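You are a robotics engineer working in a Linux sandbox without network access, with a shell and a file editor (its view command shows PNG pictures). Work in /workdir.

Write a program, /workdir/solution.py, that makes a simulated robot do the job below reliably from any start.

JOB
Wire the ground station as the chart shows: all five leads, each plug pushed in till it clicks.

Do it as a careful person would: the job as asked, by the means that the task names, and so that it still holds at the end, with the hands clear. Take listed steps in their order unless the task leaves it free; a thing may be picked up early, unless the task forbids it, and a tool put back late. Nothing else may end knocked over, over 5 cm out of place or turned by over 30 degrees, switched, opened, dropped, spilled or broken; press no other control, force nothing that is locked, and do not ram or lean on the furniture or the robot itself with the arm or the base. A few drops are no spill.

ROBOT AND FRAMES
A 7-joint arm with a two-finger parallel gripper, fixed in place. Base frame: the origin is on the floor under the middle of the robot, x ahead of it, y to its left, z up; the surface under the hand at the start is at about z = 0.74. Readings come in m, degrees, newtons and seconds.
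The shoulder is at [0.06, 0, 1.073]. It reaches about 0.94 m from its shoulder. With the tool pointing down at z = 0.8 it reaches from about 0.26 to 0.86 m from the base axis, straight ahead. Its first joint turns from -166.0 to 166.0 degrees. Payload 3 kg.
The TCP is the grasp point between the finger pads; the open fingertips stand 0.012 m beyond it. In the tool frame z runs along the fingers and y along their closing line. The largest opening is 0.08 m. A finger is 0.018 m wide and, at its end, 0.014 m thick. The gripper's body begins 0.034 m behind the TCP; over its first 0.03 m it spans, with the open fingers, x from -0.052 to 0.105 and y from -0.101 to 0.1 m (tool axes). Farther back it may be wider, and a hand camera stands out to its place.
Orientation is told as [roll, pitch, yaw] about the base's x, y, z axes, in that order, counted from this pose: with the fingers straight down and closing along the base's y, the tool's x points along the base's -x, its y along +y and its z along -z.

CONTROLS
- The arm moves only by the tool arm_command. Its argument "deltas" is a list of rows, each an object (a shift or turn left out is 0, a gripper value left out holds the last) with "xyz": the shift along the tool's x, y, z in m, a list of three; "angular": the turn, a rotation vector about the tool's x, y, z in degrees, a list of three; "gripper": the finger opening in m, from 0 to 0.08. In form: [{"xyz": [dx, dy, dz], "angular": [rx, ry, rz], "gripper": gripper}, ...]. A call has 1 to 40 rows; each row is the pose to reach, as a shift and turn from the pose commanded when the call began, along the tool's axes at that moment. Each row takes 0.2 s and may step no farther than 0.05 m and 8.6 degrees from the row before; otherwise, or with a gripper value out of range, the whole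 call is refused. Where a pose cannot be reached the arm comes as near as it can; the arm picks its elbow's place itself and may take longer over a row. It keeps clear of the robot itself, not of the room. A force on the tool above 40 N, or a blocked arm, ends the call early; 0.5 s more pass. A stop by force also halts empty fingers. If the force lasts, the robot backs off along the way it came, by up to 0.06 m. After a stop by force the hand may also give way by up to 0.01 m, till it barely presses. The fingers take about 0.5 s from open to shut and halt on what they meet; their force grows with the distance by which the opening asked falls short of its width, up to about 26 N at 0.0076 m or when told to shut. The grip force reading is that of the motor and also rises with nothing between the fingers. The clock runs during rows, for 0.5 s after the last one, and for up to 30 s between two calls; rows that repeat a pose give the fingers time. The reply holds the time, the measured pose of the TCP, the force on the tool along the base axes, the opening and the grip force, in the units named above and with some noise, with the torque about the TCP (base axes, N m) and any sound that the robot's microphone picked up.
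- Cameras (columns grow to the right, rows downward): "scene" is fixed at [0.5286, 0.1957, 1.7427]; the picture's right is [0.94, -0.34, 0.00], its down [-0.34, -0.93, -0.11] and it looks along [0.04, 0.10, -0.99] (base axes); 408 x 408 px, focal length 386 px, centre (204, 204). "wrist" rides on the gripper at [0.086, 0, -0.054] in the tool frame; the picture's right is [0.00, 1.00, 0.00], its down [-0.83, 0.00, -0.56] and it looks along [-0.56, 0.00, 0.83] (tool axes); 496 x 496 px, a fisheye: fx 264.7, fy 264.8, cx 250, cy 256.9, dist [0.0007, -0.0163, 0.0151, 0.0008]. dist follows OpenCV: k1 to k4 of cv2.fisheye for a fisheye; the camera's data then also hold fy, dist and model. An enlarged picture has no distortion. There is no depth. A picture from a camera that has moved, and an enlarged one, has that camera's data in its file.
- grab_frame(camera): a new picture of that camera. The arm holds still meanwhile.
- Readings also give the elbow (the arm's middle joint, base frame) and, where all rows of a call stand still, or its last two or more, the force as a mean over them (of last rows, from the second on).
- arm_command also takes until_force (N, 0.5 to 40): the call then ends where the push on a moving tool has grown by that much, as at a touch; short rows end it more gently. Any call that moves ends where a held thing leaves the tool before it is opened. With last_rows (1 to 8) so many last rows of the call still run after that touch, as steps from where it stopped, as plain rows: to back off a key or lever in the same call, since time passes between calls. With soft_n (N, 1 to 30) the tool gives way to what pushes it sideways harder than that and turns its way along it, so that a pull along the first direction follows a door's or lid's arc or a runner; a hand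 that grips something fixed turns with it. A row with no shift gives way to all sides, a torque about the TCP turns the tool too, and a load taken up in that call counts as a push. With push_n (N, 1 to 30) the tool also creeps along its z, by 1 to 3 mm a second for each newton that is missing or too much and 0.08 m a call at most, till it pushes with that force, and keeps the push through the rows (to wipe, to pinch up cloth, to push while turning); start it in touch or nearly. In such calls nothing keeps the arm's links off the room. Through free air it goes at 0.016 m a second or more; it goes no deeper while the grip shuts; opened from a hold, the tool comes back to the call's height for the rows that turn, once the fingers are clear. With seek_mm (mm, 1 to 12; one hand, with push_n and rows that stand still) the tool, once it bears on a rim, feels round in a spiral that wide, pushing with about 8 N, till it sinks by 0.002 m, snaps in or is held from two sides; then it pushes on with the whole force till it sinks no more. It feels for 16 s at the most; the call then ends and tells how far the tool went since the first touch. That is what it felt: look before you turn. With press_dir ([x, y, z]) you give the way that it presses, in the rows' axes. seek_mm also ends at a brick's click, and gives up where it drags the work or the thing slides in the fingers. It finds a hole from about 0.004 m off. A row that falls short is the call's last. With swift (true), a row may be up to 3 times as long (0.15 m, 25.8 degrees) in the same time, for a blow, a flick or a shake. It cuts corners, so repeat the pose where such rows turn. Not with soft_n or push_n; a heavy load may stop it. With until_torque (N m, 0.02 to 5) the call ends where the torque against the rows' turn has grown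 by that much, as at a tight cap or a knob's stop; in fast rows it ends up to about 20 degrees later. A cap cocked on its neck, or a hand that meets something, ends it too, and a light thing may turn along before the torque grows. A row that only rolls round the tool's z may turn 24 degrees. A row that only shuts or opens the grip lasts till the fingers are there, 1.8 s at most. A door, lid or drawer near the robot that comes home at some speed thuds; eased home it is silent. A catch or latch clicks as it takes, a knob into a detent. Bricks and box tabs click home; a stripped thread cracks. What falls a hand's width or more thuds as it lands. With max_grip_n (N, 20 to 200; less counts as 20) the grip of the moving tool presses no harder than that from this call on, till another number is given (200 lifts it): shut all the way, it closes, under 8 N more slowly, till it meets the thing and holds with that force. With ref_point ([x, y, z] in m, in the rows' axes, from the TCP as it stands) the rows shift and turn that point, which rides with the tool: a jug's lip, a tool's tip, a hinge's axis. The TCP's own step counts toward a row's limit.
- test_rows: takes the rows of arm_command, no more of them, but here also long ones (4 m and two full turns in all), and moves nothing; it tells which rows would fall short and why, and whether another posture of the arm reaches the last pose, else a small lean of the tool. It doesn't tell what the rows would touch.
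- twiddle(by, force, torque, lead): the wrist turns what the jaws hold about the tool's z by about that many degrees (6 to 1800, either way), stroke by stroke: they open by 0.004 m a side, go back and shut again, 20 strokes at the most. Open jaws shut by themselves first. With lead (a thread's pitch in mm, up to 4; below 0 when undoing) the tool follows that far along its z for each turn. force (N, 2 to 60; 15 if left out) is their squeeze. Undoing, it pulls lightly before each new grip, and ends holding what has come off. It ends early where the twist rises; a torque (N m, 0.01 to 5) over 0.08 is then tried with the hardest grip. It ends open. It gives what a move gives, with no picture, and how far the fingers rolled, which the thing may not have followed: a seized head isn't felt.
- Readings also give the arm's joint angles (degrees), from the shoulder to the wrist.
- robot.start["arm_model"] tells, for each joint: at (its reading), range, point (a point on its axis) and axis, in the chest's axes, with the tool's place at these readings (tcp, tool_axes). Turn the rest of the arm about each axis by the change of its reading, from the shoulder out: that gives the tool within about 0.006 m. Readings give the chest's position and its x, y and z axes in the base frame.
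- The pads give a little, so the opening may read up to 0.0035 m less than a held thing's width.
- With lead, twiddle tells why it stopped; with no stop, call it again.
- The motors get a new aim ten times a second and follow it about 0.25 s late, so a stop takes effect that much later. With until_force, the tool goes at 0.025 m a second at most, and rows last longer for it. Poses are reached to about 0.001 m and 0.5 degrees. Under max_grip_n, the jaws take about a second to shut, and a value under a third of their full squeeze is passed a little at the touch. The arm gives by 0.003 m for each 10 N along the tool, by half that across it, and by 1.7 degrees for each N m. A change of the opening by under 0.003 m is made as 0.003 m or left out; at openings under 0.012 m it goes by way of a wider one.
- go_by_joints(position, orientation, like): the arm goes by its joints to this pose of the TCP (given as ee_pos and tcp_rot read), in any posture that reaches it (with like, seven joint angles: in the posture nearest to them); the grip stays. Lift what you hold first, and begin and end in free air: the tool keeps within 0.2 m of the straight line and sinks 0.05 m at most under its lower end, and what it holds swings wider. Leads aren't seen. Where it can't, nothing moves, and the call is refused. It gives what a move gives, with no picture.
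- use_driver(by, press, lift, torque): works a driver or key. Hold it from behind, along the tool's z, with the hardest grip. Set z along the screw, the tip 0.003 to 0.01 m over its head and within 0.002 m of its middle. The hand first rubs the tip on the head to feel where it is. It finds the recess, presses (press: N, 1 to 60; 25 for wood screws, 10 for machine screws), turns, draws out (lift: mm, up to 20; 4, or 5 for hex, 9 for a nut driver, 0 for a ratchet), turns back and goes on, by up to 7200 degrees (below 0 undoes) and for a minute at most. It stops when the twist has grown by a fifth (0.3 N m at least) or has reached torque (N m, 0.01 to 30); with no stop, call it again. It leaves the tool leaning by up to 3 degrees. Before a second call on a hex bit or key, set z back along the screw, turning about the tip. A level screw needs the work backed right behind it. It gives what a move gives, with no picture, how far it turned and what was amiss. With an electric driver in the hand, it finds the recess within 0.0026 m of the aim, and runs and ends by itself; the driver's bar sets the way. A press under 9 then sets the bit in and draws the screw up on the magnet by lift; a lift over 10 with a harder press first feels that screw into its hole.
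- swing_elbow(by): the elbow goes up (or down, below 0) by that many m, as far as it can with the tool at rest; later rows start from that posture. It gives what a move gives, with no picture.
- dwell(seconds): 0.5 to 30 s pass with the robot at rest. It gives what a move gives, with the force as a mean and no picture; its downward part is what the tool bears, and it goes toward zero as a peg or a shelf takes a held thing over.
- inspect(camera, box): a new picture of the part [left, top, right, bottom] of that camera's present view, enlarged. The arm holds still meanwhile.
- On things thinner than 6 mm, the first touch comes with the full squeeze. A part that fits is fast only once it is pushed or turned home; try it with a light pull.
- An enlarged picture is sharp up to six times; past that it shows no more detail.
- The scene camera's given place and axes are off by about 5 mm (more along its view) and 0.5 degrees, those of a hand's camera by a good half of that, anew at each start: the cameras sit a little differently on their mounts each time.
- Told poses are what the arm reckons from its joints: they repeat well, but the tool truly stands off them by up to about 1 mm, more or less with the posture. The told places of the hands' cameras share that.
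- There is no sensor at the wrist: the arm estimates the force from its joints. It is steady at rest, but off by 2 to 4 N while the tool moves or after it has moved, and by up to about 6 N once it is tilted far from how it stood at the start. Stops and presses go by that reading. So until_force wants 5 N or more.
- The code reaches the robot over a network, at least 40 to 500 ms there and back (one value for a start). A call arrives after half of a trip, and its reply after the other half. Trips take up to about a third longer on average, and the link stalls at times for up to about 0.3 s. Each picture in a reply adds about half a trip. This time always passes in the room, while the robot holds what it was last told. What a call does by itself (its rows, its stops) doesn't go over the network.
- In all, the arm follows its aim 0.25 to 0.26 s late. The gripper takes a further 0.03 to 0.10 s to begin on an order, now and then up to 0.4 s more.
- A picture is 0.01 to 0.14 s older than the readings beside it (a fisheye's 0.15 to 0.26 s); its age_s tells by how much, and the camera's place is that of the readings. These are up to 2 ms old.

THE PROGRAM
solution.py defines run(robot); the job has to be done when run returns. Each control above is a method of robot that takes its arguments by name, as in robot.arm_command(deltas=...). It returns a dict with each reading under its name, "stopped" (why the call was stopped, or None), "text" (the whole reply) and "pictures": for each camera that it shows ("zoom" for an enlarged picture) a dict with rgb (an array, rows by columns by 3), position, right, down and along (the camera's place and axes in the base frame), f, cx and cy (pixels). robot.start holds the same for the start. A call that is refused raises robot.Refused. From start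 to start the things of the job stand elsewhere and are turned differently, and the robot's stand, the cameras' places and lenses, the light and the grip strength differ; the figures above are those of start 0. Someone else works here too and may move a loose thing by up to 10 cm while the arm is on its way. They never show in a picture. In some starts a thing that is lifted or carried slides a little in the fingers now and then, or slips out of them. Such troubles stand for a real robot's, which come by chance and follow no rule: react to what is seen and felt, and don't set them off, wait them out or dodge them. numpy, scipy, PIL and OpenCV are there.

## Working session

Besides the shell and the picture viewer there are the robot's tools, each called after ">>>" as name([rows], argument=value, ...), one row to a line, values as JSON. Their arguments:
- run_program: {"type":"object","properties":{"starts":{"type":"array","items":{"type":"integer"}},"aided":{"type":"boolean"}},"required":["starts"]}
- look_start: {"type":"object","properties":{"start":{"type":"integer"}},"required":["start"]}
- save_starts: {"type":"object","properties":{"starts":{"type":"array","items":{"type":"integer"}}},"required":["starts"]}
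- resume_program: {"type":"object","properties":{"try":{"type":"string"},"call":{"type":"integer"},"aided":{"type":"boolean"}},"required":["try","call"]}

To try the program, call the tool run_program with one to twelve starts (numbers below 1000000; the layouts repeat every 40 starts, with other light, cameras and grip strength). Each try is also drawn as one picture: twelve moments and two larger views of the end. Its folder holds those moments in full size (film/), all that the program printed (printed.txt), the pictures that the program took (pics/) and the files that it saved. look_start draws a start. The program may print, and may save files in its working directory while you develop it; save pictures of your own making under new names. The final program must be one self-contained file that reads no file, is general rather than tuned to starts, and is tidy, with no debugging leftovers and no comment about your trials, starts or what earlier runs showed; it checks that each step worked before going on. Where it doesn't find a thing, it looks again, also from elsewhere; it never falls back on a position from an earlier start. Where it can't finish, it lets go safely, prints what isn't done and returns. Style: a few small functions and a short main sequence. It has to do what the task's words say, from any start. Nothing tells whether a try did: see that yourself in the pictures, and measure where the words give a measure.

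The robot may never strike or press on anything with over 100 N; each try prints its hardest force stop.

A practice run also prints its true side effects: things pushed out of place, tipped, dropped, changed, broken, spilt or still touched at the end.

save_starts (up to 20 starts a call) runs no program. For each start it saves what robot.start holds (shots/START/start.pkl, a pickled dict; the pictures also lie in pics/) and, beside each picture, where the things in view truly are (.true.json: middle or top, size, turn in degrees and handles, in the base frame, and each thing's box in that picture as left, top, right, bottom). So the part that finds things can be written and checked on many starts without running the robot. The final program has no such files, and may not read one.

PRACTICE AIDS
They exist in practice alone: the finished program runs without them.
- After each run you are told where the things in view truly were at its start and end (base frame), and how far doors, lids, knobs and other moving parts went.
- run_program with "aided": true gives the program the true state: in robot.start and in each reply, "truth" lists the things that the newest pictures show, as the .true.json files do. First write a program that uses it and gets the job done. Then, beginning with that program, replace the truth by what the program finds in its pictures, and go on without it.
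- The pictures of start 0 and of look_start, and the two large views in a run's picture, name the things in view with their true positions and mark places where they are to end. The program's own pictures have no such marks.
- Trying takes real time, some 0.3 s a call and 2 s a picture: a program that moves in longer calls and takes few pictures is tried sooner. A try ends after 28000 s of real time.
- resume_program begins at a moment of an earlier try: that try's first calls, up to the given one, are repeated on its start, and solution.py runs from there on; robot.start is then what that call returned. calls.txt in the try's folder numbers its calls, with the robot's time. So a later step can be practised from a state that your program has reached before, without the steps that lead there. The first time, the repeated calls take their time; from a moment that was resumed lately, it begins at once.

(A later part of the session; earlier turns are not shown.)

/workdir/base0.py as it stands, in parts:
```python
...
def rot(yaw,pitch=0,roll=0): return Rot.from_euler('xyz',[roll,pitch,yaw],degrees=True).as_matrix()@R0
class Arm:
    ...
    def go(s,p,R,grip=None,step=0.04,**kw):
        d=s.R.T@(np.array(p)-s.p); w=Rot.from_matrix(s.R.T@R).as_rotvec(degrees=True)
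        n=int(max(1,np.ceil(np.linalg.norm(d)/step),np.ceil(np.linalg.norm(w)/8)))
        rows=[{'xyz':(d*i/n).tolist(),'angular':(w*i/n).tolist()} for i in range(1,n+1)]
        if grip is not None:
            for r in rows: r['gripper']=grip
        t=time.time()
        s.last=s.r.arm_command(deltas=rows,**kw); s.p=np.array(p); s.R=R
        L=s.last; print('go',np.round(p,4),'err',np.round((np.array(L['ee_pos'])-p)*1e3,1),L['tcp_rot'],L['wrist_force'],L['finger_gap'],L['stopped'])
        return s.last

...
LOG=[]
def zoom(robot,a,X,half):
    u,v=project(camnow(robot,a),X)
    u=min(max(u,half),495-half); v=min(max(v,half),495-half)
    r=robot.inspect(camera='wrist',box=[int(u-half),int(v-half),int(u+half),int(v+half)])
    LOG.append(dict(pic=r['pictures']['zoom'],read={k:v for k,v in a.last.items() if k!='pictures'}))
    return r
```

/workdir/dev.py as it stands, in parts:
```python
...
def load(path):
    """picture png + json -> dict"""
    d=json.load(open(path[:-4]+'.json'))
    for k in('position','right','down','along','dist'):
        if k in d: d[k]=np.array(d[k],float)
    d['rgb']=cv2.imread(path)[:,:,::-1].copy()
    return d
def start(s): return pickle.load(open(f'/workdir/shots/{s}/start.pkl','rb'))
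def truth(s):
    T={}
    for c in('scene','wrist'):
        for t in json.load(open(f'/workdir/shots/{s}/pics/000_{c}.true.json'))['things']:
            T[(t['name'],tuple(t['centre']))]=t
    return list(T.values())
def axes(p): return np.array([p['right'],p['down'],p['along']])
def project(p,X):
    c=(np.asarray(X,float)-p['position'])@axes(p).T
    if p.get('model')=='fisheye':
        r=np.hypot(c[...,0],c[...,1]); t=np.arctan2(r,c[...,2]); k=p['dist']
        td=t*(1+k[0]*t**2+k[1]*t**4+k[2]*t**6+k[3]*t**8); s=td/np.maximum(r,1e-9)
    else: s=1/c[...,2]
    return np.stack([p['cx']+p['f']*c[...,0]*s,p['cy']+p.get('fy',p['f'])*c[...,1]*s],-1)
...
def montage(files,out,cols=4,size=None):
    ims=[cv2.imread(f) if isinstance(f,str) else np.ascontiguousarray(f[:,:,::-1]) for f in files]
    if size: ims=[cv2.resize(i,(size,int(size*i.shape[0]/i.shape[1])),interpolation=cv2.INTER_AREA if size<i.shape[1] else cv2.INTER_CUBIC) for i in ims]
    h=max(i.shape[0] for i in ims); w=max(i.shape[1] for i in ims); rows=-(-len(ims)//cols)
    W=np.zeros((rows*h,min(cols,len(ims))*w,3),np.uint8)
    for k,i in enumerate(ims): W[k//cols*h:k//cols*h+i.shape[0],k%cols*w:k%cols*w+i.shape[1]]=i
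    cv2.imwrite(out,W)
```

View /workdir/tmp/m.png

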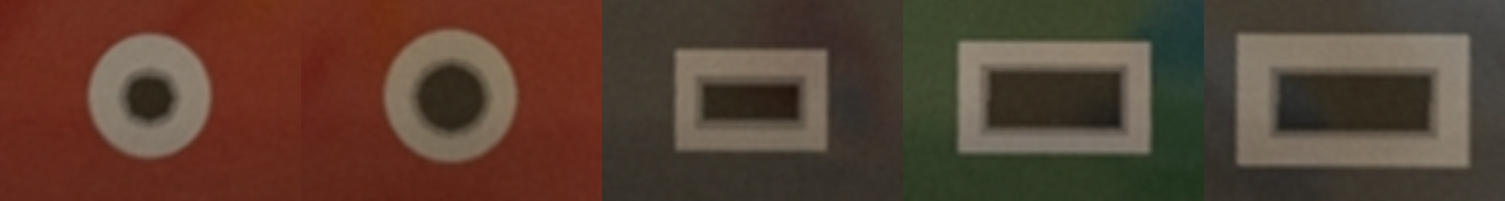

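```bash
cd /workdir && cat >> dev.py <<'E'
from scipy.spatial.transform import Rotation as Rot
np.set_printoptions(suppress=True,linewidth=160,legacy='1.25')
def warp(p,c,a,b,w,h,res):
    X=c+(np.arange(w)-(w-1)/2)[None,:,None]*res*a+(np.arange(h)-(h-1)/2)[:,None,None]*res*b
    uv=project(p,X).astype(np.float32)
    return cv2.remap(p['rgb'],uv[...,0],uv[...,1],cv2.INTER_CUBIC)
def fix(p,x):
    A=axes(p); A2=Rot.from_rotvec(x[3:6]).as_matrix().T@A
    return dict(p,position=p['position']+x[:3]@A,right=A2[0],down=A2[1],along=A2[2])
E
cat > tmp/t2.py <<'E'
import sys; sys.path.insert(0,'/workdir')
from dev import *
L=pickle.load(open('runs/005_start0/log.pkl','rb'))[20:30]
x,X=pickle.load(open('tmp/ba.pkl','rb'))
T=[t for t in L[0]['read']['truth'] if 'plug' in t['name']] if 0 else [t for t in truth(0) if 'plug' in t['name']]
ims=[]
for i in (0,2,4,5,6,9):
    t=T[i]; y=np.radians(t['yaw']+90); d=np.array([np.cos(y),np.sin(y),0]); s=np.array([d[1],-d[0],0])
    c=np.array(t['centre']); 
    if i in(4,5,6): c[2]=t['foot_top_z'][1]-0.001
    im=warp(fix(L[i]['pic'],x),c,s,-d,241,601,1/9000).copy()
    for k in range(-30,31,5): cv2.line(im,(0,300-k*9),(14 if k%10 else 30,300-k*9),(0,0,0),1)
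    for k in range(-10,11,5): cv2.line(im,(120+k*9,0),(120+k*9,20),(0,0,0),1)
    ims.append(im); print(t['name'],t['size'],t['foot_top_z'])
montage(ims,'tmp/m.png',6)
E
python3 tmp/t2.py
```

```text
yellow lead plug [0.01, 0.01, 0.049] [0.74, 0.75]
red lead plug [0.011, 0.011, 0.046] [0.74, 0.751]
white lead plug [0.013, 0.008, 0.038] [0.74, 0.748]
white lead plug [0.017, 0.009, 0.044] [0.74, 0.749]
blue lead plug [0.021, 0.011, 0.046] [0.74, 0.751]
black lead plug [0.011, 0.011, 0.046] [0.74, 0.751]
```

View /workdir/tmp/m.png

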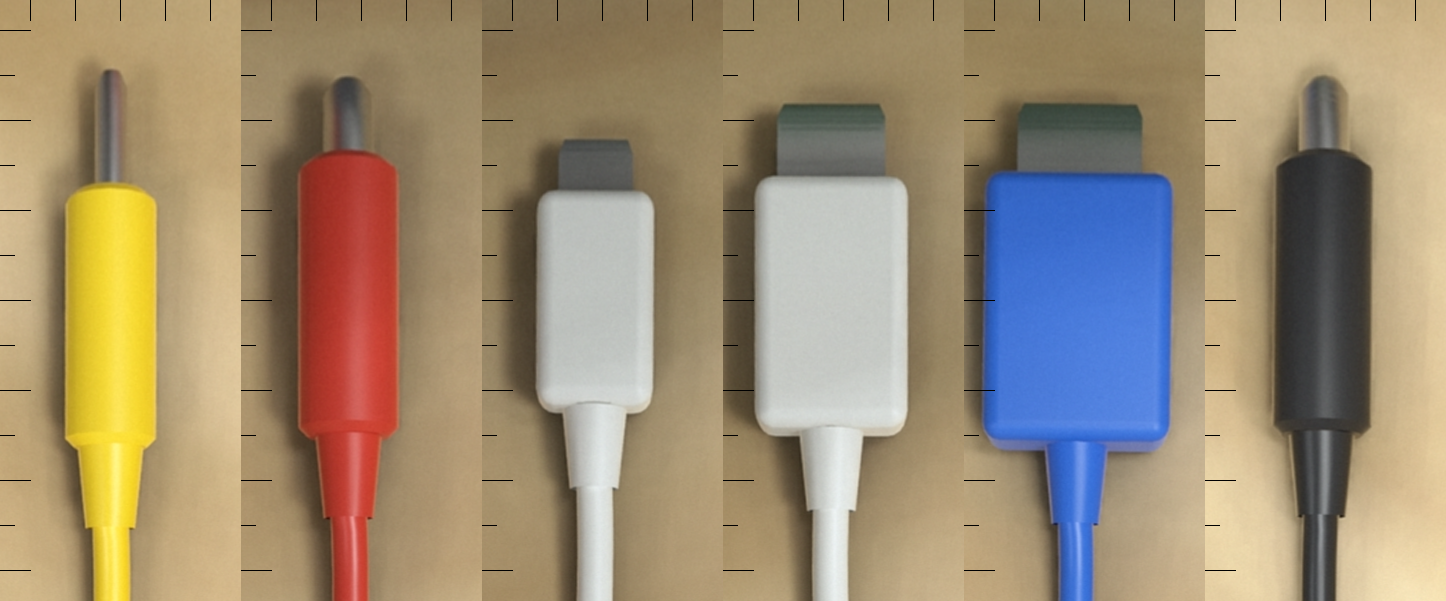

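```bash
cd /workdir && cat base0.py > solution.py && cat >> solution.py <<'E'
U=np.array([0,46,100,146,192,245,291,337,398,450])/1e3
def short(r): return ' | '.join(l for l in r['text'].split('\n') if not l.startswith(('joint','elbow','chest','mean')))
def sync(a):
    L=a.last; a.p=np.array(L['ee_pos']); r=L['tcp_rot']; a.R=rot(r[2],r[1],r[0])
def run(robot):
    a=Arm(robot)
    yaw=44.93; n=np.array([np.cos(np.radians(yaw)),np.sin(np.radians(yaw)),0]); u=np.array([n[1],-n[0],0]); z=np.array([0,0,1.])
    o=np.array([0.4586,0.5545,0.776])
    T=[t for t in robot.start['truth'] if 'plug' in t['name']]
    for i,s,off in ((0,0,0),(9,9,0),(7,8,0),(5,6,0),(2,1,0)):
        t=T[i]; c=np.array(t['centre']); y=t['yaw']+90; d=np.array([np.cos(np.radians(y)),np.sin(np.radians(y)),0])
        w,h,l=t['size']; g=c-0.004*d; tipx=l/2+0.004
        print('=====',t['name'],s)
        a.go([g[0],g[1],0.84],rot(y),grip=w+0.016)
        a.go([g[0],g[1],0.758],rot(y))
        r=a.go([g[0],g[1],0.748],rot(y),until_force=6,step=0.002); print(short(r))
        sync(a); 
        a.go([g[0],g[1],0.753],rot(y))
        r=a.go(a.p,a.R,grip=0); print(short(r))
        zoom(robot,a,a.p+0.01*d-0.005*z,45)
        dz=a.last['ee_pos'][2]-0.74-h/2
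        a.go([g[0],g[1],0.80],rot(y))
        S=o+U[s]*u
        a.go(S-(tipx+0.015)*n+(dz+0.02)*z,rot(yaw))
        a.go(S-(tipx+0.004)*n+dz*z,rot(yaw))
        zoom(robot,a,S-0.01*n,45)
        r=a.go(S-(tipx-0.022)*n+dz*z,rot(yaw),until_force=25,step=0.003); print(short(r)); print('depth',((np.array(r['ee_pos'])-S)@n+tipx)*1e3)
        r=robot.dwell(seconds=0.5); a.last=r; print(short(r)); print('depth',((np.array(r['ee_pos'])-S)@n+tipx)*1e3)
        sync(a)
        zoom(robot,a,S-0.01*n,45)
        a.go(a.p,a.R,grip=w+0.016)
        a.go(a.p+0.05*z,a.R)
        r=zoom(robot,a,S-0.01*n,60)
        print([x for x in r['truth'] if x['name']==t['name']])
    pickle.dump(LOG,open('log.pkl','wb'))
E
```

```text
(no output)
```

>>> run_program(starts=[0], aided=true)

```text
start 0: the program ran to its end; ended at 80 s after 80 calls; force stops 0; side effects: none; picture: runs/006_start0/film.png
truly, at the start (base frame, m): yellow lead middle [0.363, 0.388, 0.742]; yellow lead plug middle [0.383, 0.485, 0.745], turned -25.0 degrees; yellow lead plug middle [0.426, 0.465, 0.745], turned -25.0 degrees; red lead middle [0.412, 0.339, 0.742]; red lead plug middle [0.488, 0.431, 0.745], turned -51.0 degrees; red lead plug middle [0.514, 0.392, 0.745], turned -52.0 degrees; white lead middle [0.477, 0.303, 0.742]; white lead plug middle [0.551, 0.374, 0.744], turned -59.0 degrees; white lead plug middle [0.573, 0.331, 0.744], turned -61.0 degrees; blue lead middle [0.577, 0.18, 0.742]; blue lead plug middle [0.63, 0.285, 0.745], turned -38.0 degrees; blue lead plug middle [0.667, 0.255, 0.745], turned -38.0 degrees; black lead middle [0.644, 0.098, 0.742]; black lead plug middle [0.64, 0.195, 0.745], turned -11.0 degrees; black lead plug middle [0.687, 0.186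, 0.745], turned -11.0 degrees
truly, at the end (base frame, m): yellow lead middle [0.376, 0.467, 0.752]; yellow lead plug middle [0.45, 0.546, 0.776], turned -45.0 degrees; yellow lead plug middle [0.47, 0.474, 0.745], turned -64.0 degrees; red lead middle [0.4, 0.403, 0.75]; red lead plug middle [0.48, 0.511, 0.776], turned -45.0 degrees; red lead plug middle [0.519, 0.392, 0.746], turned -68.0 degrees; white lead middle [0.562, 0.271, 0.751]; white lead plug middle [0.557, 0.374, 0.744], turned -19.0 degrees; white lead plug middle [0.654, 0.338, 0.776], turned -45.0 degrees; blue lead middle [0.626, 0.177, 0.75]; blue lead plug middle [0.63, 0.286, 0.745], turned -33.0 degrees; blue lead plug middle [0.729, 0.262, 0.776], turned -45.0 degrees; black lead middle [0.703, 0.133, 0.752]; black lead plug middle [0.642, 0.21, 0.746], turned 16.0 degrees; black lead plug middle [0.766, 0.225, 0.776], turned -45.0 degrees; wiring chart middle [0.789, 0.58, 0.888], turned -36.0 degrees
0.009, 0.044], 'yaw': -45.0, 'tilt': 92, 'foot_top_z': [0.77, 0.781]}]
===== red lead plug 1
go [0.4849 0.4285 0.84  ] err [ 0.4 -0.6  1.4] [-0.2, -0.3, 38.9] [0.6, 0.5, 1.4] 0.0272 None
go [0.4849 0.4285 0.758 ] err [ 0.6 -0.2  1. ] [0.0, -0.1, 39.0] [0.1, -0.7, 1.9] 0.0272 None
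go [0.4849 0.4285 0.748 ] err [0.6 0.5 4.3] [0.0, -0.1, 39.0] [0.2, -1.4, 2.8] 0.0272 stopped in row 6: the force on the tool changed by as much as was asked; the commanded pose now lies on the row's line, as far along as the tool got
t: 68.9 | ee_pos: [0.4855, 0.429, 0.7523] | tcp_rot: [0.0, -0.1, 39.0] | wrist_force: [0.2, -1.4, 2.8] | wrist_torque: [0.1, -0.14, -0.16] | finger_gap: 0.0272 | finger_force: 0.0 | stopped in row 6: the force on the tool changed by as much as was asked; the commanded pose now lies on the row's line, as far along as the tool got
go [0.4849 0.4285 0.753 ] err [ 0.1 -0.7  0.5] [0.0, -0.2, 39.0] [0.3, -0.7, 2.4] 0.0272 None
go [0.4849 0.4285 0.753 ] err [ 0.  -0.8  0.3] [0.0, -0.2, 39.0] [0.3, -0.7, 2.0] 0.0099 None
t: 70.9 | ee_pos: [0.4849, 0.4277, 0.7533] | tcp_rot: [0.0, -0.2, 39.0] | wrist_force: [0.3, -0.7, 2.0] | wrist_torque: [0.02, -0.1, -0.17] | finger_gap: 0.0099 | finger_force: 26.1
go [0.4849 0.4285 0.8   ] err [-0.3 -1.  -0.3] [0.0, -0.1, 39.0] [-0.4, -1.6, 1.3] 0.0099 None
go [0.4614 0.4923 0.8038] err [ 0.3 -1.   0.4] [0.0, 0.0, 45.0] [0.7, -0.3, 1.2] 0.0099 None
go [0.4691 0.5    0.7838] err [ 0.1 -0.4 -0.2] [0.1, 0.0, 45.0] [-1.8, -0.8, 1.2] 0.0099 None
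go [0.4875 0.5184 0.7838] err [-5.5 -5.1 -0.6] [0.1, 0.8, 45.0] [-16.2, -17.6, 6.4] 0.0099 None
t: 76.4 | ee_pos: [0.482, 0.5133, 0.7832] | tcp_rot: [0.1, 0.8, 45.0] | wrist_force: [-16.2, -17.6, 6.4] | wrist_torque: [0.05, -0.17, -0.15] | finger_gap: 0.0099 | finger_force: 26.2 | heard: snap
depth 14.469316220699938
t: 77.4 | ee_pos: [0.482, 0.5134, 0.7832] | tcp_rot: [0.1, 0.8, 45.0] | wrist_force: [-16.2, -17.4, 6.5] | wrist_torque: [0.04, -0.18, -0.15] | finger_gap: 0.0099 | finger_force: 26.4
depth 14.539940456677341
go [0.482  0.5134 0.7832] err [0.  0.  0.1] [0.1, 0.8, 45.0] [-0.6, -1.5, 1.6] 0.0269 None
go [0.482  0.5134 0.8332] err [4.5 3.4 0.2] [0.1, -0.2, 45.0] [0.9, 0.0, 2.0] 0.0269 None
[{'name': 'red lead plug', 'centre': [0.48, 0.511, 0.776], 'size': [0.011, 0.011, 0.046], 'yaw': -45.0, 'tilt': 90, 'foot_top_z': [0.77, 0.782]}, {'name': 'red lead plug', 'centre': [0.519, 0.392, 0.746], 'size': [0.011, 0.011, 0.046], 'yaw': -68.0, 'tilt': 90, 'foot_top_z': [0.74, 0.752]}]
```

```bash
cd /workdir && grep -E '^(t:|depth|====|\[)' runs/006_start0/printed.txt | sed 's/; the commanded pose now lies on the row.s line, as far along as the tool got//; s/wrist_//g; s/finger_//g' | cut -c1-290; python3 -c "
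from dev import *
L=pickle.load(open('runs/006_start0/log.pkl','rb'))
im=[l['pic']['rgb'][::-1,::-1] for l in L]
montage([im[i*4+k] for k in (1,2,3) for i in range(5)],'tmp/m.png',5,300)"
```

```text
===== yellow lead plug 0
t: 5.3 | ee_pos: [0.3813, 0.4816, 0.7524] | tcp_rot: [0.1, 0.1, 65.0] | force: [0.6, -1.0, 3.2] | torque: [0.09, 0.03, -0.11] | gap: 0.0265 | force: 0.0 | stopped in row 6: the force on the tool changed by as much as was asked
t: 7.1 | ee_pos: [0.3814, 0.4816, 0.7524] | tcp_rot: [0.1, 0.0, 65.0] | force: [1.0, -0.8, 2.7] | torque: [0.09, 0.03, -0.1] | gap: 0.0088 | force: 26.3
t: 12.8 | ee_pos: [0.4488, 0.5451, 0.7829] | tcp_rot: [-0.2, 0.6, 45.1] | force: [-14.5, -16.8, 7.6] | torque: [0.01, -0.06, -0.07] | gap: 0.0088 | force: 25.8 | heard: snap
depth 14.923214376018052
t: 13.8 | ee_pos: [0.4488, 0.5451, 0.7829] | tcp_rot: [-0.2, 0.6, 45.1] | force: [-14.5, -17.0, 7.2] | torque: [0.02, -0.07, -0.06] | gap: 0.0088 | force: 25.9
depth 14.923214376018052
[{'name': 'yellow lead plug', 'centre': [0.45, 0.546, 0.776], 'size': [0.01, 0.01, 0.049], 'yaw': -45.0, 'tilt': 91, 'foot_top_z': [0.77, 0.782]}, {'name': 'yellow lead plug', 'centre': [0.47, 0.474, 0.745], 'size': [0.01, 0.01, 0.049], 'yaw': -64.0, 'tilt': 90, 'foot_top_z': [0.739, 0.751
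===== black lead plug 9
t: 22.4 | ee_pos: [0.6905, 0.1866, 0.7526] | tcp_rot: [-0.2, -0.7, 78.7] | force: [-0.5, -0.9, 0.8] | torque: [0.13, -0.1, 0.0] | gap: 0.0258 | force: 0.0 | stopped in row 5: the force on the tool changed by as much as was asked
t: 24.2 | ee_pos: [0.6857, 0.1819, 0.7526] | tcp_rot: [-0.2, -0.2, 79.2] | force: [0.1, -0.1, 0.1] | torque: [-0.01, -0.07, 0.04] | gap: 0.0099 | force: 26.3
t: 30.6 | ee_pos: [0.7645, 0.2243, 0.7826] | tcp_rot: [0.0, 0.0, 44.9] | force: [0.1, 0.5, 1.5] | torque: [0.09, -0.45, -0.06] | gap: 0.0099 | force: 25.9 | heard: snap | stopped in row 9: the force on the tool changed by as much as was asked
depth 10.366840816865658
t: 31.6 | ee_pos: [0.7645, 0.2243, 0.7826] | tcp_rot: [0.0, 0.0, 44.9] | force: [0.4, 0.8, 1.3] | torque: [0.08, -0.42, -0.05] | gap: 0.0099 | force: 26.2
depth 10.366840816865658
[{'name': 'black lead plug', 'centre': [0.644, 0.2, 0.746], 'size': [0.011, 0.011, 0.046], 'yaw': 2.0, 'tilt': 90, 'foot_top_z': [0.739, 0.752]}, {'name': 'black lead plug', 'centre': [0.766, 0.225, 0.776], 'size': [0.011, 0.011, 0.046], 'yaw': -45.0, 'tilt': 91, 'foot_top_z': [0.77, 0.782
===== blue lead plug 8
t: 38.2 | ee_pos: [0.6636, 0.2507, 0.7526] | tcp_rot: [-0.1, 0.1, 52.3] | force: [-0.2, -0.1, 2.7] | torque: [-0.04, -0.08, -0.08] | gap: 0.0367 | force: 0.1 | stopped in row 6: the force on the tool changed by as much as was asked
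t: 40.0 | ee_pos: [0.6647, 0.252, 0.7526] | tcp_rot: [0.0, -0.2, 51.8] | force: [-1.2, -1.5, 2.5] | torque: [0.13, -0.15, -0.1] | gap: 0.0204 | force: 25.7
t: 45.4 | ee_pos: [0.7264, 0.2597, 0.7822] | tcp_rot: [-0.1, 0.0, 44.9] | force: [-1.2, -2.1, 1.5] | torque: [0.16, -0.12, -0.11] | gap: 0.0201 | force: 26.4 | heard: snap | stopped in row 9: the force on the tool changed by as much as was asked
depth 8.394157746318132
t: 46.5 | ee_pos: [0.7264, 0.2597, 0.7823] | tcp_rot: [-0.1, 0.0, 44.9] | force: [-1.1, -2.1, 0.9] | torque: [0.17, -0.11, -0.12] | gap: 0.0201 | force: 26.2
depth 8.394157746318132
[{'name': 'blue lead plug', 'centre': [0.63, 0.286, 0.745], 'size': [0.021, 0.011, 0.046], 'yaw': -33.0, 'tilt': 90, 'foot_top_z': [0.74, 0.751]}, {'name': 'blue lead plug', 'centre': [0.729, 0.262, 0.776], 'size': [0.021, 0.011, 0.046], 'yaw': -45.0, 'tilt': 91, 'foot_top_z': [0.77, 0.782
===== white lead plug 6
t: 53.6 | ee_pos: [0.5701, 0.3299, 0.7527] | tcp_rot: [0.2, 0.1, 28.9] | force: [-1.2, -1.2, 3.1] | torque: [0.08, -0.22, -0.08] | gap: 0.0333 | force: 0.0 | stopped in row 6: the force on the tool changed by as much as was asked
t: 55.4 | ee_pos: [0.5697, 0.329, 0.7525] | tcp_rot: [-0.2, -0.2, 28.9] | force: [0.0, -1.0, 3.3] | torque: [0.12, -0.11, -0.07] | gap: 0.0163 | force: 26.5
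t: 60.8 | ee_pos: [0.6516, 0.3363, 0.7826] | tcp_rot: [-0.2, 0.1, 44.9] | force: [1.5, -0.7, -0.7] | torque: [-0.03, -0.04, -0.13] | gap: 0.0163 | force: 26.2 | heard: snap | stopped in row 9: the force on the tool changed by as much as was asked
depth 8.536155497927904
t: 61.9 | ee_pos: [0.6516, 0.3363, 0.7826] | tcp_rot: [-0.2, 0.0, 44.9] | force: [1.3, -0.1, -1.2] | torque: [-0.04, -0.04, -0.12] | gap: 0.0163 | force: 25.8
depth 8.536155497927904
[{'name': 'white lead plug', 'centre': [0.557, 0.374, 0.744], 'size': [0.013, 0.008, 0.038], 'yaw': -19.0, 'tilt': 90, 'foot_top_z': [0.74, 0.748]}, {'name': 'white lead plug', 'centre': [0.654, 0.338, 0.776], 'size': [0.017, 0.009, 0.044], 'yaw': -45.0, 'tilt': 92, 'foot_top_z': [0.77, 0.
===== red lead plug 1
t: 68.9 | ee_pos: [0.4855, 0.429, 0.7523] | tcp_rot: [0.0, -0.1, 39.0] | force: [0.2, -1.4, 2.8] | torque: [0.1, -0.14, -0.16] | gap: 0.0272 | force: 0.0 | stopped in row 6: the force on the tool changed by as much as was asked
t: 70.9 | ee_pos: [0.4849, 0.4277, 0.7533] | tcp_rot: [0.0, -0.2, 39.0] | force: [0.3, -0.7, 2.0] | torque: [0.02, -0.1, -0.17] | gap: 0.0099 | force: 26.1
t: 76.4 | ee_pos: [0.482, 0.5133, 0.7832] | tcp_rot: [0.1, 0.8, 45.0] | force: [-16.2, -17.6, 6.4] | torque: [0.05, -0.17, -0.15] | gap: 0.0099 | force: 26.2 | heard: snap
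depth 14.469316220699938
t: 77.4 | ee_pos: [0.482, 0.5134, 0.7832] | tcp_rot: [0.1, 0.8, 45.0] | force: [-16.2, -17.4, 6.5] | torque: [0.04, -0.18, -0.15] | gap: 0.0099 | force: 26.4
depth 14.539940456677341
[{'name': 'red lead plug', 'centre': [0.48, 0.511, 0.776], 'size': [0.011, 0.011, 0.046], 'yaw': -45.0, 'tilt': 90, 'foot_top_z': [0.77, 0.782]}, {'name': 'red lead plug', 'centre': [0.519, 0.392, 0.746], 'size': [0.011, 0.011, 0.046], 'yaw': -68.0, 'tilt': 90, 'foot_top_z': [0.74, 0.752]}
```

View /workdir/tmp/m.png

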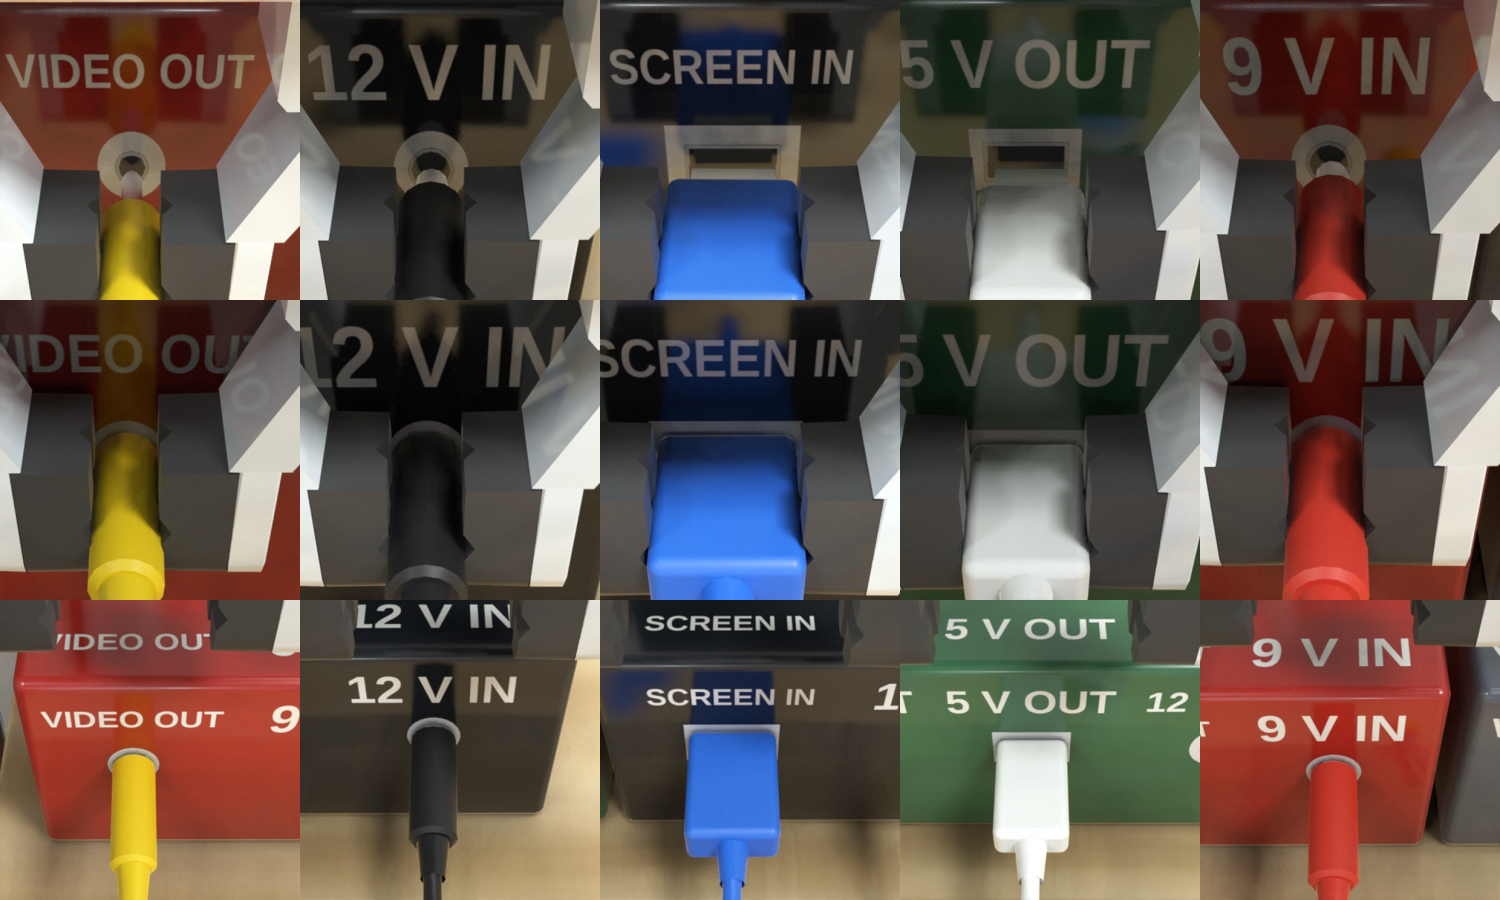

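```bash
cd /workdir && python3 - <<'E'
s=open('base0.py').read()
s=s.replace("        L=s.last; print('go'","        L=s.last\n        if 0: print('go'")
s+='''
U=np.array([0,46,100,146,192,245,291,337,398,450])/1e3
def short(r): return ' | '.join(l for l in r['text'].split('\\n') if not l.startswith(('joint','elbow','chest','mean')))
def heard(r): return [l for l in r['text'].split('\\n') if l.startswith('heard')]
def sync(a):
    L=a.last; a.p=np.array(L['ee_pos']); r=L['tcp_rot']; a.R=rot(r[2],r[1],r[0])
def fine(a,p,R):
    a.go(p,R)
    for _ in range(2):
        e=p-np.array(a.last['ee_pos'])
        if np.linalg.norm(e)<0.0003: break
        a.go(a.p+e,R)
yaw=44.93; n=np.array([np.cos(np.radians(yaw)),np.sin(np.radians(yaw)),0]); u=np.array([n[1],-n[0],0]); z=np.array([0,0,1.])
o=np.array([0.4586,0.5545,0.776])
def pick(robot,a,t):
    c=np.array(t['centre']); y=t['yaw']+90; d=np.array([np.cos(np.radians(y)),np.sin(np.radians(y)),0])
    w,h,l=t['size']; g=c-0.004*d; tipx=l/2+0.004
    a.go([g[0],g[1],0.84],rot(y),grip=w+0.016)
    fine(a,np.array([g[0],g[1],0.7531]),rot(y))
    a.go(a.p,a.R,grip=0)
    dz=a.last['ee_pos'][2]-0.74-h/2
    a.go([g[0],g[1],0.80],rot(y))
    return tipx,dz
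'''
open('base1.py','w').write(s)
s+='''
def run(robot):
    a=Arm(robot)
    T=[t for t in robot.start['truth'] if 'plug' in t['name']]
    for i,s,nose in ((0,0,13),(9,9,9),(7,8,9),(4,3,7)):
        t=T[i]; print('=====',t['name'],s)
        tipx,dz=pick(robot,a,t)
        S=o+U[s]*u+dz*z-tipx*n
        a.go(S-0.015*n+0.02*z,rot(yaw))
        fine(a,S-0.002*n,rot(yaw))
        f0=np.array(a.last['wrist_force']); out=[]
        for k in range(30):
            r=a.go(a.p+0.001*n,a.R); f=(f0-np.array(r['wrist_force']))@n
            out.append(f"{(np.array(r['ee_pos'])-S)@n*1e3:.1f}:{f:.0f}{'*' if heard(r) else ''}")
            if f>26: break
        print('in',' '.join(out)); out=[]
        for k in range(30):
            r=a.go(a.p-0.0015*n,a.R); f=(f0-np.array(r['wrist_force']))@n; dep=(np.array(r['ee_pos'])-S)@n*1e3
            out.append(f"{dep:.1f}:{f:.0f}{heard(r) or ''}")
            if dep<-3: break
        print('out',' '.join(out))
        for du,dv in ((0,0),(1,0),(-1,0),(0,1),(0,-1),(2,0),(-2,0),(0,2),(0,-2),(3,0),(-3,0),(0,3),(0,-3)):
            P=S+(du*u+dv*z)/1e3
            fine(a,P-0.003*n,rot(yaw))
            r=a.go(a.p+(0.003+0.006)*n,a.R,until_force=10,step=0.002)
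            print((du,dv),'%.1f'%((np.array(r['ee_pos'])-S)@n*1e3),'S' if r['stopped'] else '',heard(r) or '',end=' | ')
            if r['stopped']: sync(a)
            a.go(P-0.005*n,rot(yaw))
        print()
        fine(a,S-0.003*n,rot(yaw))
        r=a.go(a.p+0.025*n,a.R,until_force=25,step=0.003); print(heard(r),r['stopped'])
        sync(a); a.go(a.p,a.R,grip=0.035); a.go(a.p+0.06*z,a.R)
'''
open('solution.py','w').write(s)
E
```

```text
(no output)
```

>>> run_program(starts=[0], aided=true)

```text
start 0: the program ran to its end; ended at 437 s after 467 calls; force stops 3, the hardest at 40 N; side effects: none; picture: runs/007_start0/film.png
truly, at the start (base frame, m): yellow lead middle [0.363, 0.388, 0.742]; yellow lead plug middle [0.383, 0.485, 0.745], turned -25.0 degrees; yellow lead plug middle [0.426, 0.465, 0.745], turned -25.0 degrees; red lead middle [0.412, 0.339, 0.742]; red lead plug middle [0.488, 0.431, 0.745], turned -51.0 degrees; red lead plug middle [0.514, 0.392, 0.745], turned -52.0 degrees; white lead middle [0.477, 0.303, 0.742]; white lead plug middle [0.551, 0.374, 0.744], turned -59.0 degrees; white lead plug middle [0.573, 0.331, 0.744], turned -61.0 degrees; blue lead middle [0.577, 0.18, 0.742]; blue lead plug middle [0.63, 0.285, 0.745], turned -38.0 degrees; blue lead plug middle [0.667, 0.255, 0.745], turned -38.0 degrees; black lead middle [0.644, 0.098, 0.742]; black lead plug middle [0.64, 0.195, 0.745], turned -11.0 degrees; black lead plug middle [0.687, 0.186, 0.745], turned -11.0 degrees
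truly, at the end (base frame, m): yellow lead middle [0.381, 0.463, 0.752]; yellow lead plug middle [0.45, 0.546, 0.776], turned -45.0 degrees; yellow lead plug middle [0.475, 0.479, 0.745], turned -59.0 degrees; red lead middle [0.412, 0.339, 0.742]; red lead plug middle [0.488, 0.431, 0.746], turned -51.0 degrees; red lead plug middle [0.515, 0.392, 0.746], turned -52.0 degrees; white lead middle [0.475, 0.356, 0.753]; white lead plug middle [0.552, 0.442, 0.776], turned -45.0 degrees; white lead plug middle [0.576, 0.334, 0.744], turned -80.0 degrees; blue lead middle [0.631, 0.175, 0.75]; blue lead plug middle [0.631, 0.287, 0.745], turned -25.0 degrees; blue lead plug middle [0.729, 0.262, 0.776], turned -45.0 degrees; black lead middle [0.703, 0.132, 0.754]; black lead plug middle [0.64, 0.208, 0.746], turned 17.0 degrees; black lead plug middle [0.766, 0.226, 0.776], turned -45.0 degrees; wiring chart middle [0.789, 0.58, 0.888], turned -36.0 degrees
===== yellow lead plug 0
in -1.2:1 -0.1:1 0.0:1 1.6:2 2.2:3 2.1:3 3.1:4 4.5:2 6.2:4 6.2:4 6.8:6 6.9:7 7.7:10 7.9:12 8.4:14 11.7:8* 12.3:8 12.7:9 12.8:12 12.9:15 12.9:18 13.2:21 14.2:22 15.3:22 15.3:22 17.0:24 17.0:26
out 17.0:23 17.1:19 17.0:13 17.0:8 17.0:4 16.9:-2 16.9:-5 15.6:-7 13.6:-8 12.7:-3 8.8:-3 6.1:0['heard: pop'] 4.8:0 3.8:-1 2.9:-2 0.3:-2 -0.7:-1 -1.6:-1 -3.9:-1
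(0, 0) 4.8   | (1, 0) 5.1   | (-1, 0) 5.6   | (0, 1) 4.6   | (0, -1) 4.5 S  | (2, 0) 5.6   | (-2, 0) 5.3   | (0, 2) 4.9   | (0, -2) 3.3 S  | (3, 0) 2.8 S  | (-3, 0) 4.3   | (0, 3) 2.9 S  | (0, -3) 2.8   | 
['heard: snap'] None
===== black lead plug 9
in -0.9:1 -0.4:2 0.3:2 0.6:3 1.8:6 2.2:9 2.3:10 3.3:9 3.8:12 4.8:13 5.2:17 7.2:11 8.7:10* 9.2:12 9.2:15 9.2:17 9.2:20 9.6:22 10.6:23 10.9:24 12.3:23 13.3:23 14.0:23 14.8:23 16.0:24 16.2:27
out 16.2:25 16.2:18 16.1:15 16.1:10 16.0:3 16.0:1 16.0:-4 14.3:-7 12.9:-5 9.3:1 6.9:1['heard: pop'] 5.9:-1 4.6:-1 3.4:-1 1.9:-1 0.2:-1 -1.1:-1 -2.6:-0 -4.1:0
(0, 0) 6.1   | (1, 0) 5.6   | (-1, 0) 5.3   | (0, 1) 6.5   | (0, -1) 6.3   | (2, 0) 6.1   | (-2, 0) 6.7   | (0, 2) 5.6   | (0, -2) 4.9   | (3, 0) 6.6   | (-3, 0) 5.6   | (0, 3) 5.8   | (0, -3) 5.4   | 
['heard: snap'] None
===== blue lead plug 8
in -1.3:-0 -0.6:1 -0.2:2 1.0:4 1.7:6 1.7:8 2.7:8 3.2:10 3.3:11 4.2:15 4.2:16 7.3:8* 7.8:10 7.9:14 7.9:16 8.3:19 8.5:22 8.7:24 8.5:27
out 8.5:23 8.5:17 8.5:15 8.5:8 8.5:3 8.5:0 8.3:-7 7.8:-8 5.8:-9 5.3:-10 -0.2:1['heard: pop'] -0.7:1 -2.5:1 -4.1:-0
(0, 0) -0.6 S  | (1, 0) -0.6 S  | (-1, 0) 1.0 S  | (0, 1) 2.5 S  | (0, -1) 0.8 S  | (2, 0) -0.0 S  | (-2, 0) -0.4 S  | (0, 2) -0.4 S  | (0, -2) -0.2 S  | (3, 0) -0.3 S  | (-3, 0) -0.2 S  | (0, 3) 1.4 S  | (0, -3) -0.1 S  | 
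['heard: snap'] stopped in row 9: the force on the tool changed by as much as was asked; the commanded pose now lies on the row's line, as far along as the tool got
===== white lead plug 3
in -1.3:0 -0.7:2 -0.2:3 0.3:5 0.6:7 0.9:9 1.9:12 1.9:12 2.5:14 6.0:9* 6.0:11 6.1:17 6.1:16 6.1:19 6.2:23 6.3:26 7.0:28
out 7.0:22 6.9:18 6.9:15 6.8:8 6.8:3 6.8:1 6.6:-6 5.7:-6 4.2:-7 -0.4:2['heard: pop'] -1.4:3 -3.1:1
(0, 0) 1.7 S  | (1, 0) 0.3 S  | (-1, 0) 0.4 S  | (0, 1) 2.0 S  | (0, -1) -1.4 S  | (2, 0) -0.1 S  | (-2, 0) 0.1 S  | (0, 2) -0.2 S  | (0, -2) -0.9 S  | (3, 0) 0.3 S  | (-3, 0) 0.3 S  | (0, 3) 0.3 S  | (0, -3) 0.3 S  | 
['heard: snap'] stopped in row 8: the force on the tool changed by as much as was asked; the commanded pose now lies on the row's line, as far along as the tool got
```

```bash
cd /workdir && cat $(ls -d runs/*|tail -1)/printed.txt | cut -c1-500 | head -12
```

```text
===== yellow lead plug 0
in -1.2:1 -0.1:1 0.0:1 1.6:2 2.2:3 2.1:3 3.1:4 4.5:2 6.2:4 6.2:4 6.8:6 6.9:7 7.7:10 7.9:12 8.4:14 11.7:8* 12.3:8 12.7:9 12.8:12 12.9:15 12.9:18 13.2:21 14.2:22 15.3:22 15.3:22 17.0:24 17.0:26
out 17.0:23 17.1:19 17.0:13 17.0:8 17.0:4 16.9:-2 16.9:-5 15.6:-7 13.6:-8 12.7:-3 8.8:-3 6.1:0['heard: pop'] 4.8:0 3.8:-1 2.9:-2 0.3:-2 -0.7:-1 -1.6:-1 -3.9:-1
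(0, 0) 4.8   | (1, 0) 5.1   | (-1, 0) 5.6   | (0, 1) 4.6   | (0, -1) 4.5 S  | (2, 0) 5.6   | (-2, 0) 5.3   | (0, 2) 4.9   | (0, -2) 3.3 S  | (3, 0) 2.8 S  | (-3, 0) 4.3   | (0, 3) 2.9 S  | (0, -3) 2.8   | 
['heard: snap'] None
===== black lead plug 9
in -0.9:1 -0.4:2 0.3:2 0.6:3 1.8:6 2.2:9 2.3:10 3.3:9 3.8:12 4.8:13 5.2:17 7.2:11 8.7:10* 9.2:12 9.2:15 9.2:17 9.2:20 9.6:22 10.6:23 10.9:24 12.3:23 13.3:23 14.0:23 14.8:23 16.0:24 16.2:27
out 16.2:25 16.2:18 16.1:15 16.1:10 16.0:3 16.0:1 16.0:-4 14.3:-7 12.9:-5 9.3:1 6.9:1['heard: pop'] 5.9:-1 4.6:-1 3.4:-1 1.9:-1 0.2:-1 -1.1:-1 -2.6:-0 -4.1:0
(0, 0) 6.1   | (1, 0) 5.6   | (-1, 0) 5.3   | (0, 1) 6.5   | (0, -1) 6.3   | (2, 0) 6.1   | (-2, 0) 6.7   | (0, 2) 5.6   | (0, -2) 4.9   | (3, 0) 6.6   | (-3, 0) 5.6   | (0, 3) 5.8   | (0, -3) 5.4   | 
['heard: snap'] None
===== blue lead plug 8
in -1.3:-0 -0.6:1 -0.2:2 1.0:4 1.7:6 1.7:8 2.7:8 3.2:10 3.3:11 4.2:15 4.2:16 7.3:8* 7.8:10 7.9:14 7.9:16 8.3:19 8.5:22 8.7:24 8.5:27
```

```bash
cd /workdir && python3 - <<'E'
s=open('base1.py').read()
s=s.replace("        if 0: print('go'","        if L['stopped'] and not kw: print('go'")
open('base1.py','w').write(s)
s+='''
def inhand(robot,a,name):
    r=robot.grab_frame(camera='scene')
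    p=np.array(a.last['ee_pos']); t=min([t for t in r['truth'] if t['name']==name],key=lambda t:np.linalg.norm(t['centre']-p))
    d=(t['centre']-p)*1e3
    return d@n,d[2],t['tilt']
def run(robot):
    a=Arm(robot)
    T=[t for t in robot.start['truth'] if 'plug' in t['name']]
    for i,s,nose in ((0,0,13),(9,9,9),(7,8,8.5),(4,3,6.5)):
        t=T[i]; print('=====',t['name'],s)
        tipx,dz=pick(robot,a,t)
        S=o+U[s]*u+dz*z-tipx*n
        a.go(S-0.015*n+0.02*z,rot(yaw))
        x0,z0,_=inhand(robot,a,t['name'])
        for du,dv,seek in ((1,0,0),(0,1,0),(0,-1,0),(-2,0,0),(0,2,0),(0,-2,0),(3,0,0),(0,3,0),(0,-3,0),(3,0,1),(0,3,1),(0,-3,1)):
            x1,z1,tilt=inhand(robot,a,t['name'])
            S1=S-((x1-x0)*n+(z1-z0+np.radians(tilt-90)*0*20)*z)/1e3
            P=S1+(du*u+dv*z)/1e3
            fine(a,P-0.003*n,rot(yaw))
            t0=a.last['t']
            if seek:
                r=robot.arm_command(deltas=[{'xyz':[0,0,0]}]*2,push_n=19,seek_mm=5,press_dir=[-1,0,0]); a.last=r; print('   ',r['text'].split('\\n')[-2:])
            else: r=a.go(a.p+(0.003+nose/1e3+0.005)*n,a.R,until_force=19,step=0.003)
            e=(np.array(r['ee_pos'])-S1)*1e3
            print((du,dv),'inhand %.1f %.1f %d'%(x1-x0,z1-z0,tilt),'depth %.1f u %.1f z %.1f'%(e@n,e@u,e[2]),'S' if r['stopped'] else '',heard(r) or '',r['wrist_force'],'%.1fs'%(r['t']-t0))
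            if r['stopped'] or seek: sync(a)
            a.go(P-0.008*n,rot(yaw),step=0.005)
        fine(a,S1-0.003*n,rot(yaw))
        r=a.go(a.p+0.022*n,a.R,until_force=20,step=0.003); print(heard(r))
        sync(a); a.go(a.p,a.R,grip=0.035); a.go(a.p+0.06*z,a.R)
'''
open('solution.py','w').write(s)
E
cat > last.sh <<'E'
#!/bin/bash
ls -d /workdir/runs/*|tail -${1:-1}
E
chmod +x last.sh
```

```text
(no output)
```

>>> run_program(starts=[0], aided=true)

```text
start 0: the program ran to its end; ended at 407 s after 338 calls; force stops 0; side effects: none; picture: runs/008_start0/film.png
truly, at the start (base frame, m): yellow lead middle [0.363, 0.388, 0.742]; yellow lead plug middle [0.383, 0.485, 0.745], turned -25.0 degrees; yellow lead plug middle [0.426, 0.465, 0.745], turned -25.0 degrees; red lead middle [0.412, 0.339, 0.742]; red lead plug middle [0.488, 0.431, 0.745], turned -51.0 degrees; red lead plug middle [0.514, 0.392, 0.745], turned -52.0 degrees; white lead middle [0.477, 0.303, 0.742]; white lead plug middle [0.551, 0.374, 0.744], turned -59.0 degrees; white lead plug middle [0.573, 0.331, 0.744], turned -61.0 degrees; blue lead middle [0.577, 0.18, 0.742]; blue lead plug middle [0.63, 0.285, 0.745], turned -38.0 degrees; blue lead plug middle [0.667, 0.255, 0.745], turned -38.0 degrees; black lead middle [0.644, 0.098, 0.742]; black lead plug middle [0.64, 0.195, 0.745], turned -11.0 degrees; black lead plug middle [0.687, 0.186, 0.745], turned -11.0 degrees
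truly, at the end (base frame, m): yellow lead middle [0.38, 0.452, 0.742]; yellow lead plug middle [0.446, 0.531, 0.745], turned -53.0 degrees; yellow lead plug middle [0.476, 0.48, 0.745], turned -56.0 degrees; red lead middle [0.412, 0.339, 0.742]; red lead plug middle [0.488, 0.431, 0.746], turned -51.0 degrees; red lead plug middle [0.515, 0.392, 0.746], turned -52.0 degrees; white lead middle [0.475, 0.357, 0.754]; white lead plug middle [0.552, 0.442, 0.776], turned -45.0 degrees; white lead plug middle [0.576, 0.335, 0.744], turned -81.0 degrees; blue lead middle [0.632, 0.175, 0.749]; blue lead plug middle [0.631, 0.287, 0.745], turned -23.0 degrees; blue lead plug middle [0.729, 0.262, 0.775], turned -45.0 degrees; black lead middle [0.702, 0.112, 0.742]; black lead plug middle [0.648, 0.2, 0.746], turned 12.0 degrees; black lead plug middle [0.746, 0.21, 0.746], turned -9.0 degrees; wiring chart middle [0.789, 0.58, 0.888], turned -36.0 degrees
.6 S ['heard: snap'] [-0.7, -1.7, 2.7] 2.2s
(0, -2) inhand 0.1 -0.7 89 depth -0.1 u 0.7 z -1.4 S  [-2.2, -2.4, 3.3] 1.5s
(3, 0) inhand -0.4 -0.8 91 depth -1.2 u 2.7 z -0.9 S  [-2.1, -1.7, 1.5] 1.6s
(0, 3) inhand 0.1 -1.2 91 depth -0.7 u 0.1 z 2.1 S  [-0.8, -0.4, 2.1] 1.5s
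(0, -3) inhand -0.4 -0.2 91 depth -0.5 u 0.3 z -1.5 S  [-2.2, -1.0, 4.3] 1.5s
    ['heard: snap', 'stopped in row 2: it sank and bears again, or is held from two sides; the commanded pose is now the measured one']
(3, 0) inhand -0.2 0.1 92 depth 8.0 u -0.3 z -1.3 S ['heard: snap'] [-2.0, -1.6, 3.1] 6.1s
    ['heard: snap', 'stopped in row 2: it sank and bears again, or is held from two sides; the commanded pose is now the measured one']
(0, 3) inhand 0.1 0.5 94 depth 6.6 u -0.7 z -1.6 S ['heard: snap'] [3.8, 3.3, 0.6] 6.6s
    ['heard: snap', 'stopped in row 2: it sank and bears again, or is held from two sides; the commanded pose is now the measured one']
(0, -3) inhand -0.5 -0.3 94 depth 8.0 u -0.2 z -1.9 S ['heard: snap'] [-1.0, 0.0, 0.2] 4.6s
['heard: snap']
===== white lead plug 3
(1, 0) inhand -0.7 0.0 90 depth -0.7 u 1.2 z -0.2 S  [-1.9, -1.5, 2.9] 1.5s
(0, 1) inhand 0.1 0.8 89 depth 6.3 u -0.1 z 1.0 S ['heard: snap'] [-1.4, -1.3, 3.4] 2.0s
(0, -1) inhand -0.1 0.4 89 depth 6.0 u -0.1 z 0.0 S ['heard: snap'] [-1.1, -1.8, 5.6] 1.8s
(-2, 0) inhand 0.1 0.7 90 depth 5.1 u -0.6 z 0.7 S ['heard: snap'] [3.3, 0.7, 1.1] 1.8s
(0, 2) inhand 0.4 0.3 89 depth 6.7 u -0.3 z 1.0  ['heard: snap'] [-11.1, -10.9, 5.8] 1.6s
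(0, -2) inhand 0.4 0.2 88 depth 0.4 u -0.2 z -2.8 S  [-2.2, -1.2, 5.0] 1.6s
(3, 0) inhand 0.2 0.7 88 depth 0.2 u 3.8 z -0.1 S  [-1.2, -1.7, 2.1] 1.5s
(0, 3) inhand 0.2 -0.2 88 depth 0.6 u 0.3 z 2.0 S  [-0.2, 0.7, 1.2] 1.6s
(0, -3) inhand -1.0 0.2 89 depth -0.4 u -0.0 z -4.7 S  [-0.2, -0.2, 2.1] 1.5s
    ['heard: snap', 'stopped in row 2: it sank and bears again, or is held from two sides; the commanded pose is now the measured one']
(3, 0) inhand -0.2 0.6 90 depth 7.1 u -0.2 z 0.3 S ['heard: snap'] [-1.1, -1.4, 2.4] 6.2s
    ['heard: snap', 'stopped in row 2: it sank and bears again, or is held from two sides; the commanded pose is now the measured one']
(0, 3) inhand -1.1 0.7 91 depth 6.5 u -0.1 z 0.8 S ['heard: snap'] [0.1, -1.5, 1.6] 5.2s
    ['heard: snap', 'stopped in row 2: it sank and bears again, or is held from two sides; the commanded pose is now the measured one']
(0, -3) inhand -0.4 -0.2 90 depth 7.1 u -0.2 z 0.1 S ['heard: snap'] [-1.4, -2.7, 0.3] 6.0s
['heard: snap']
```

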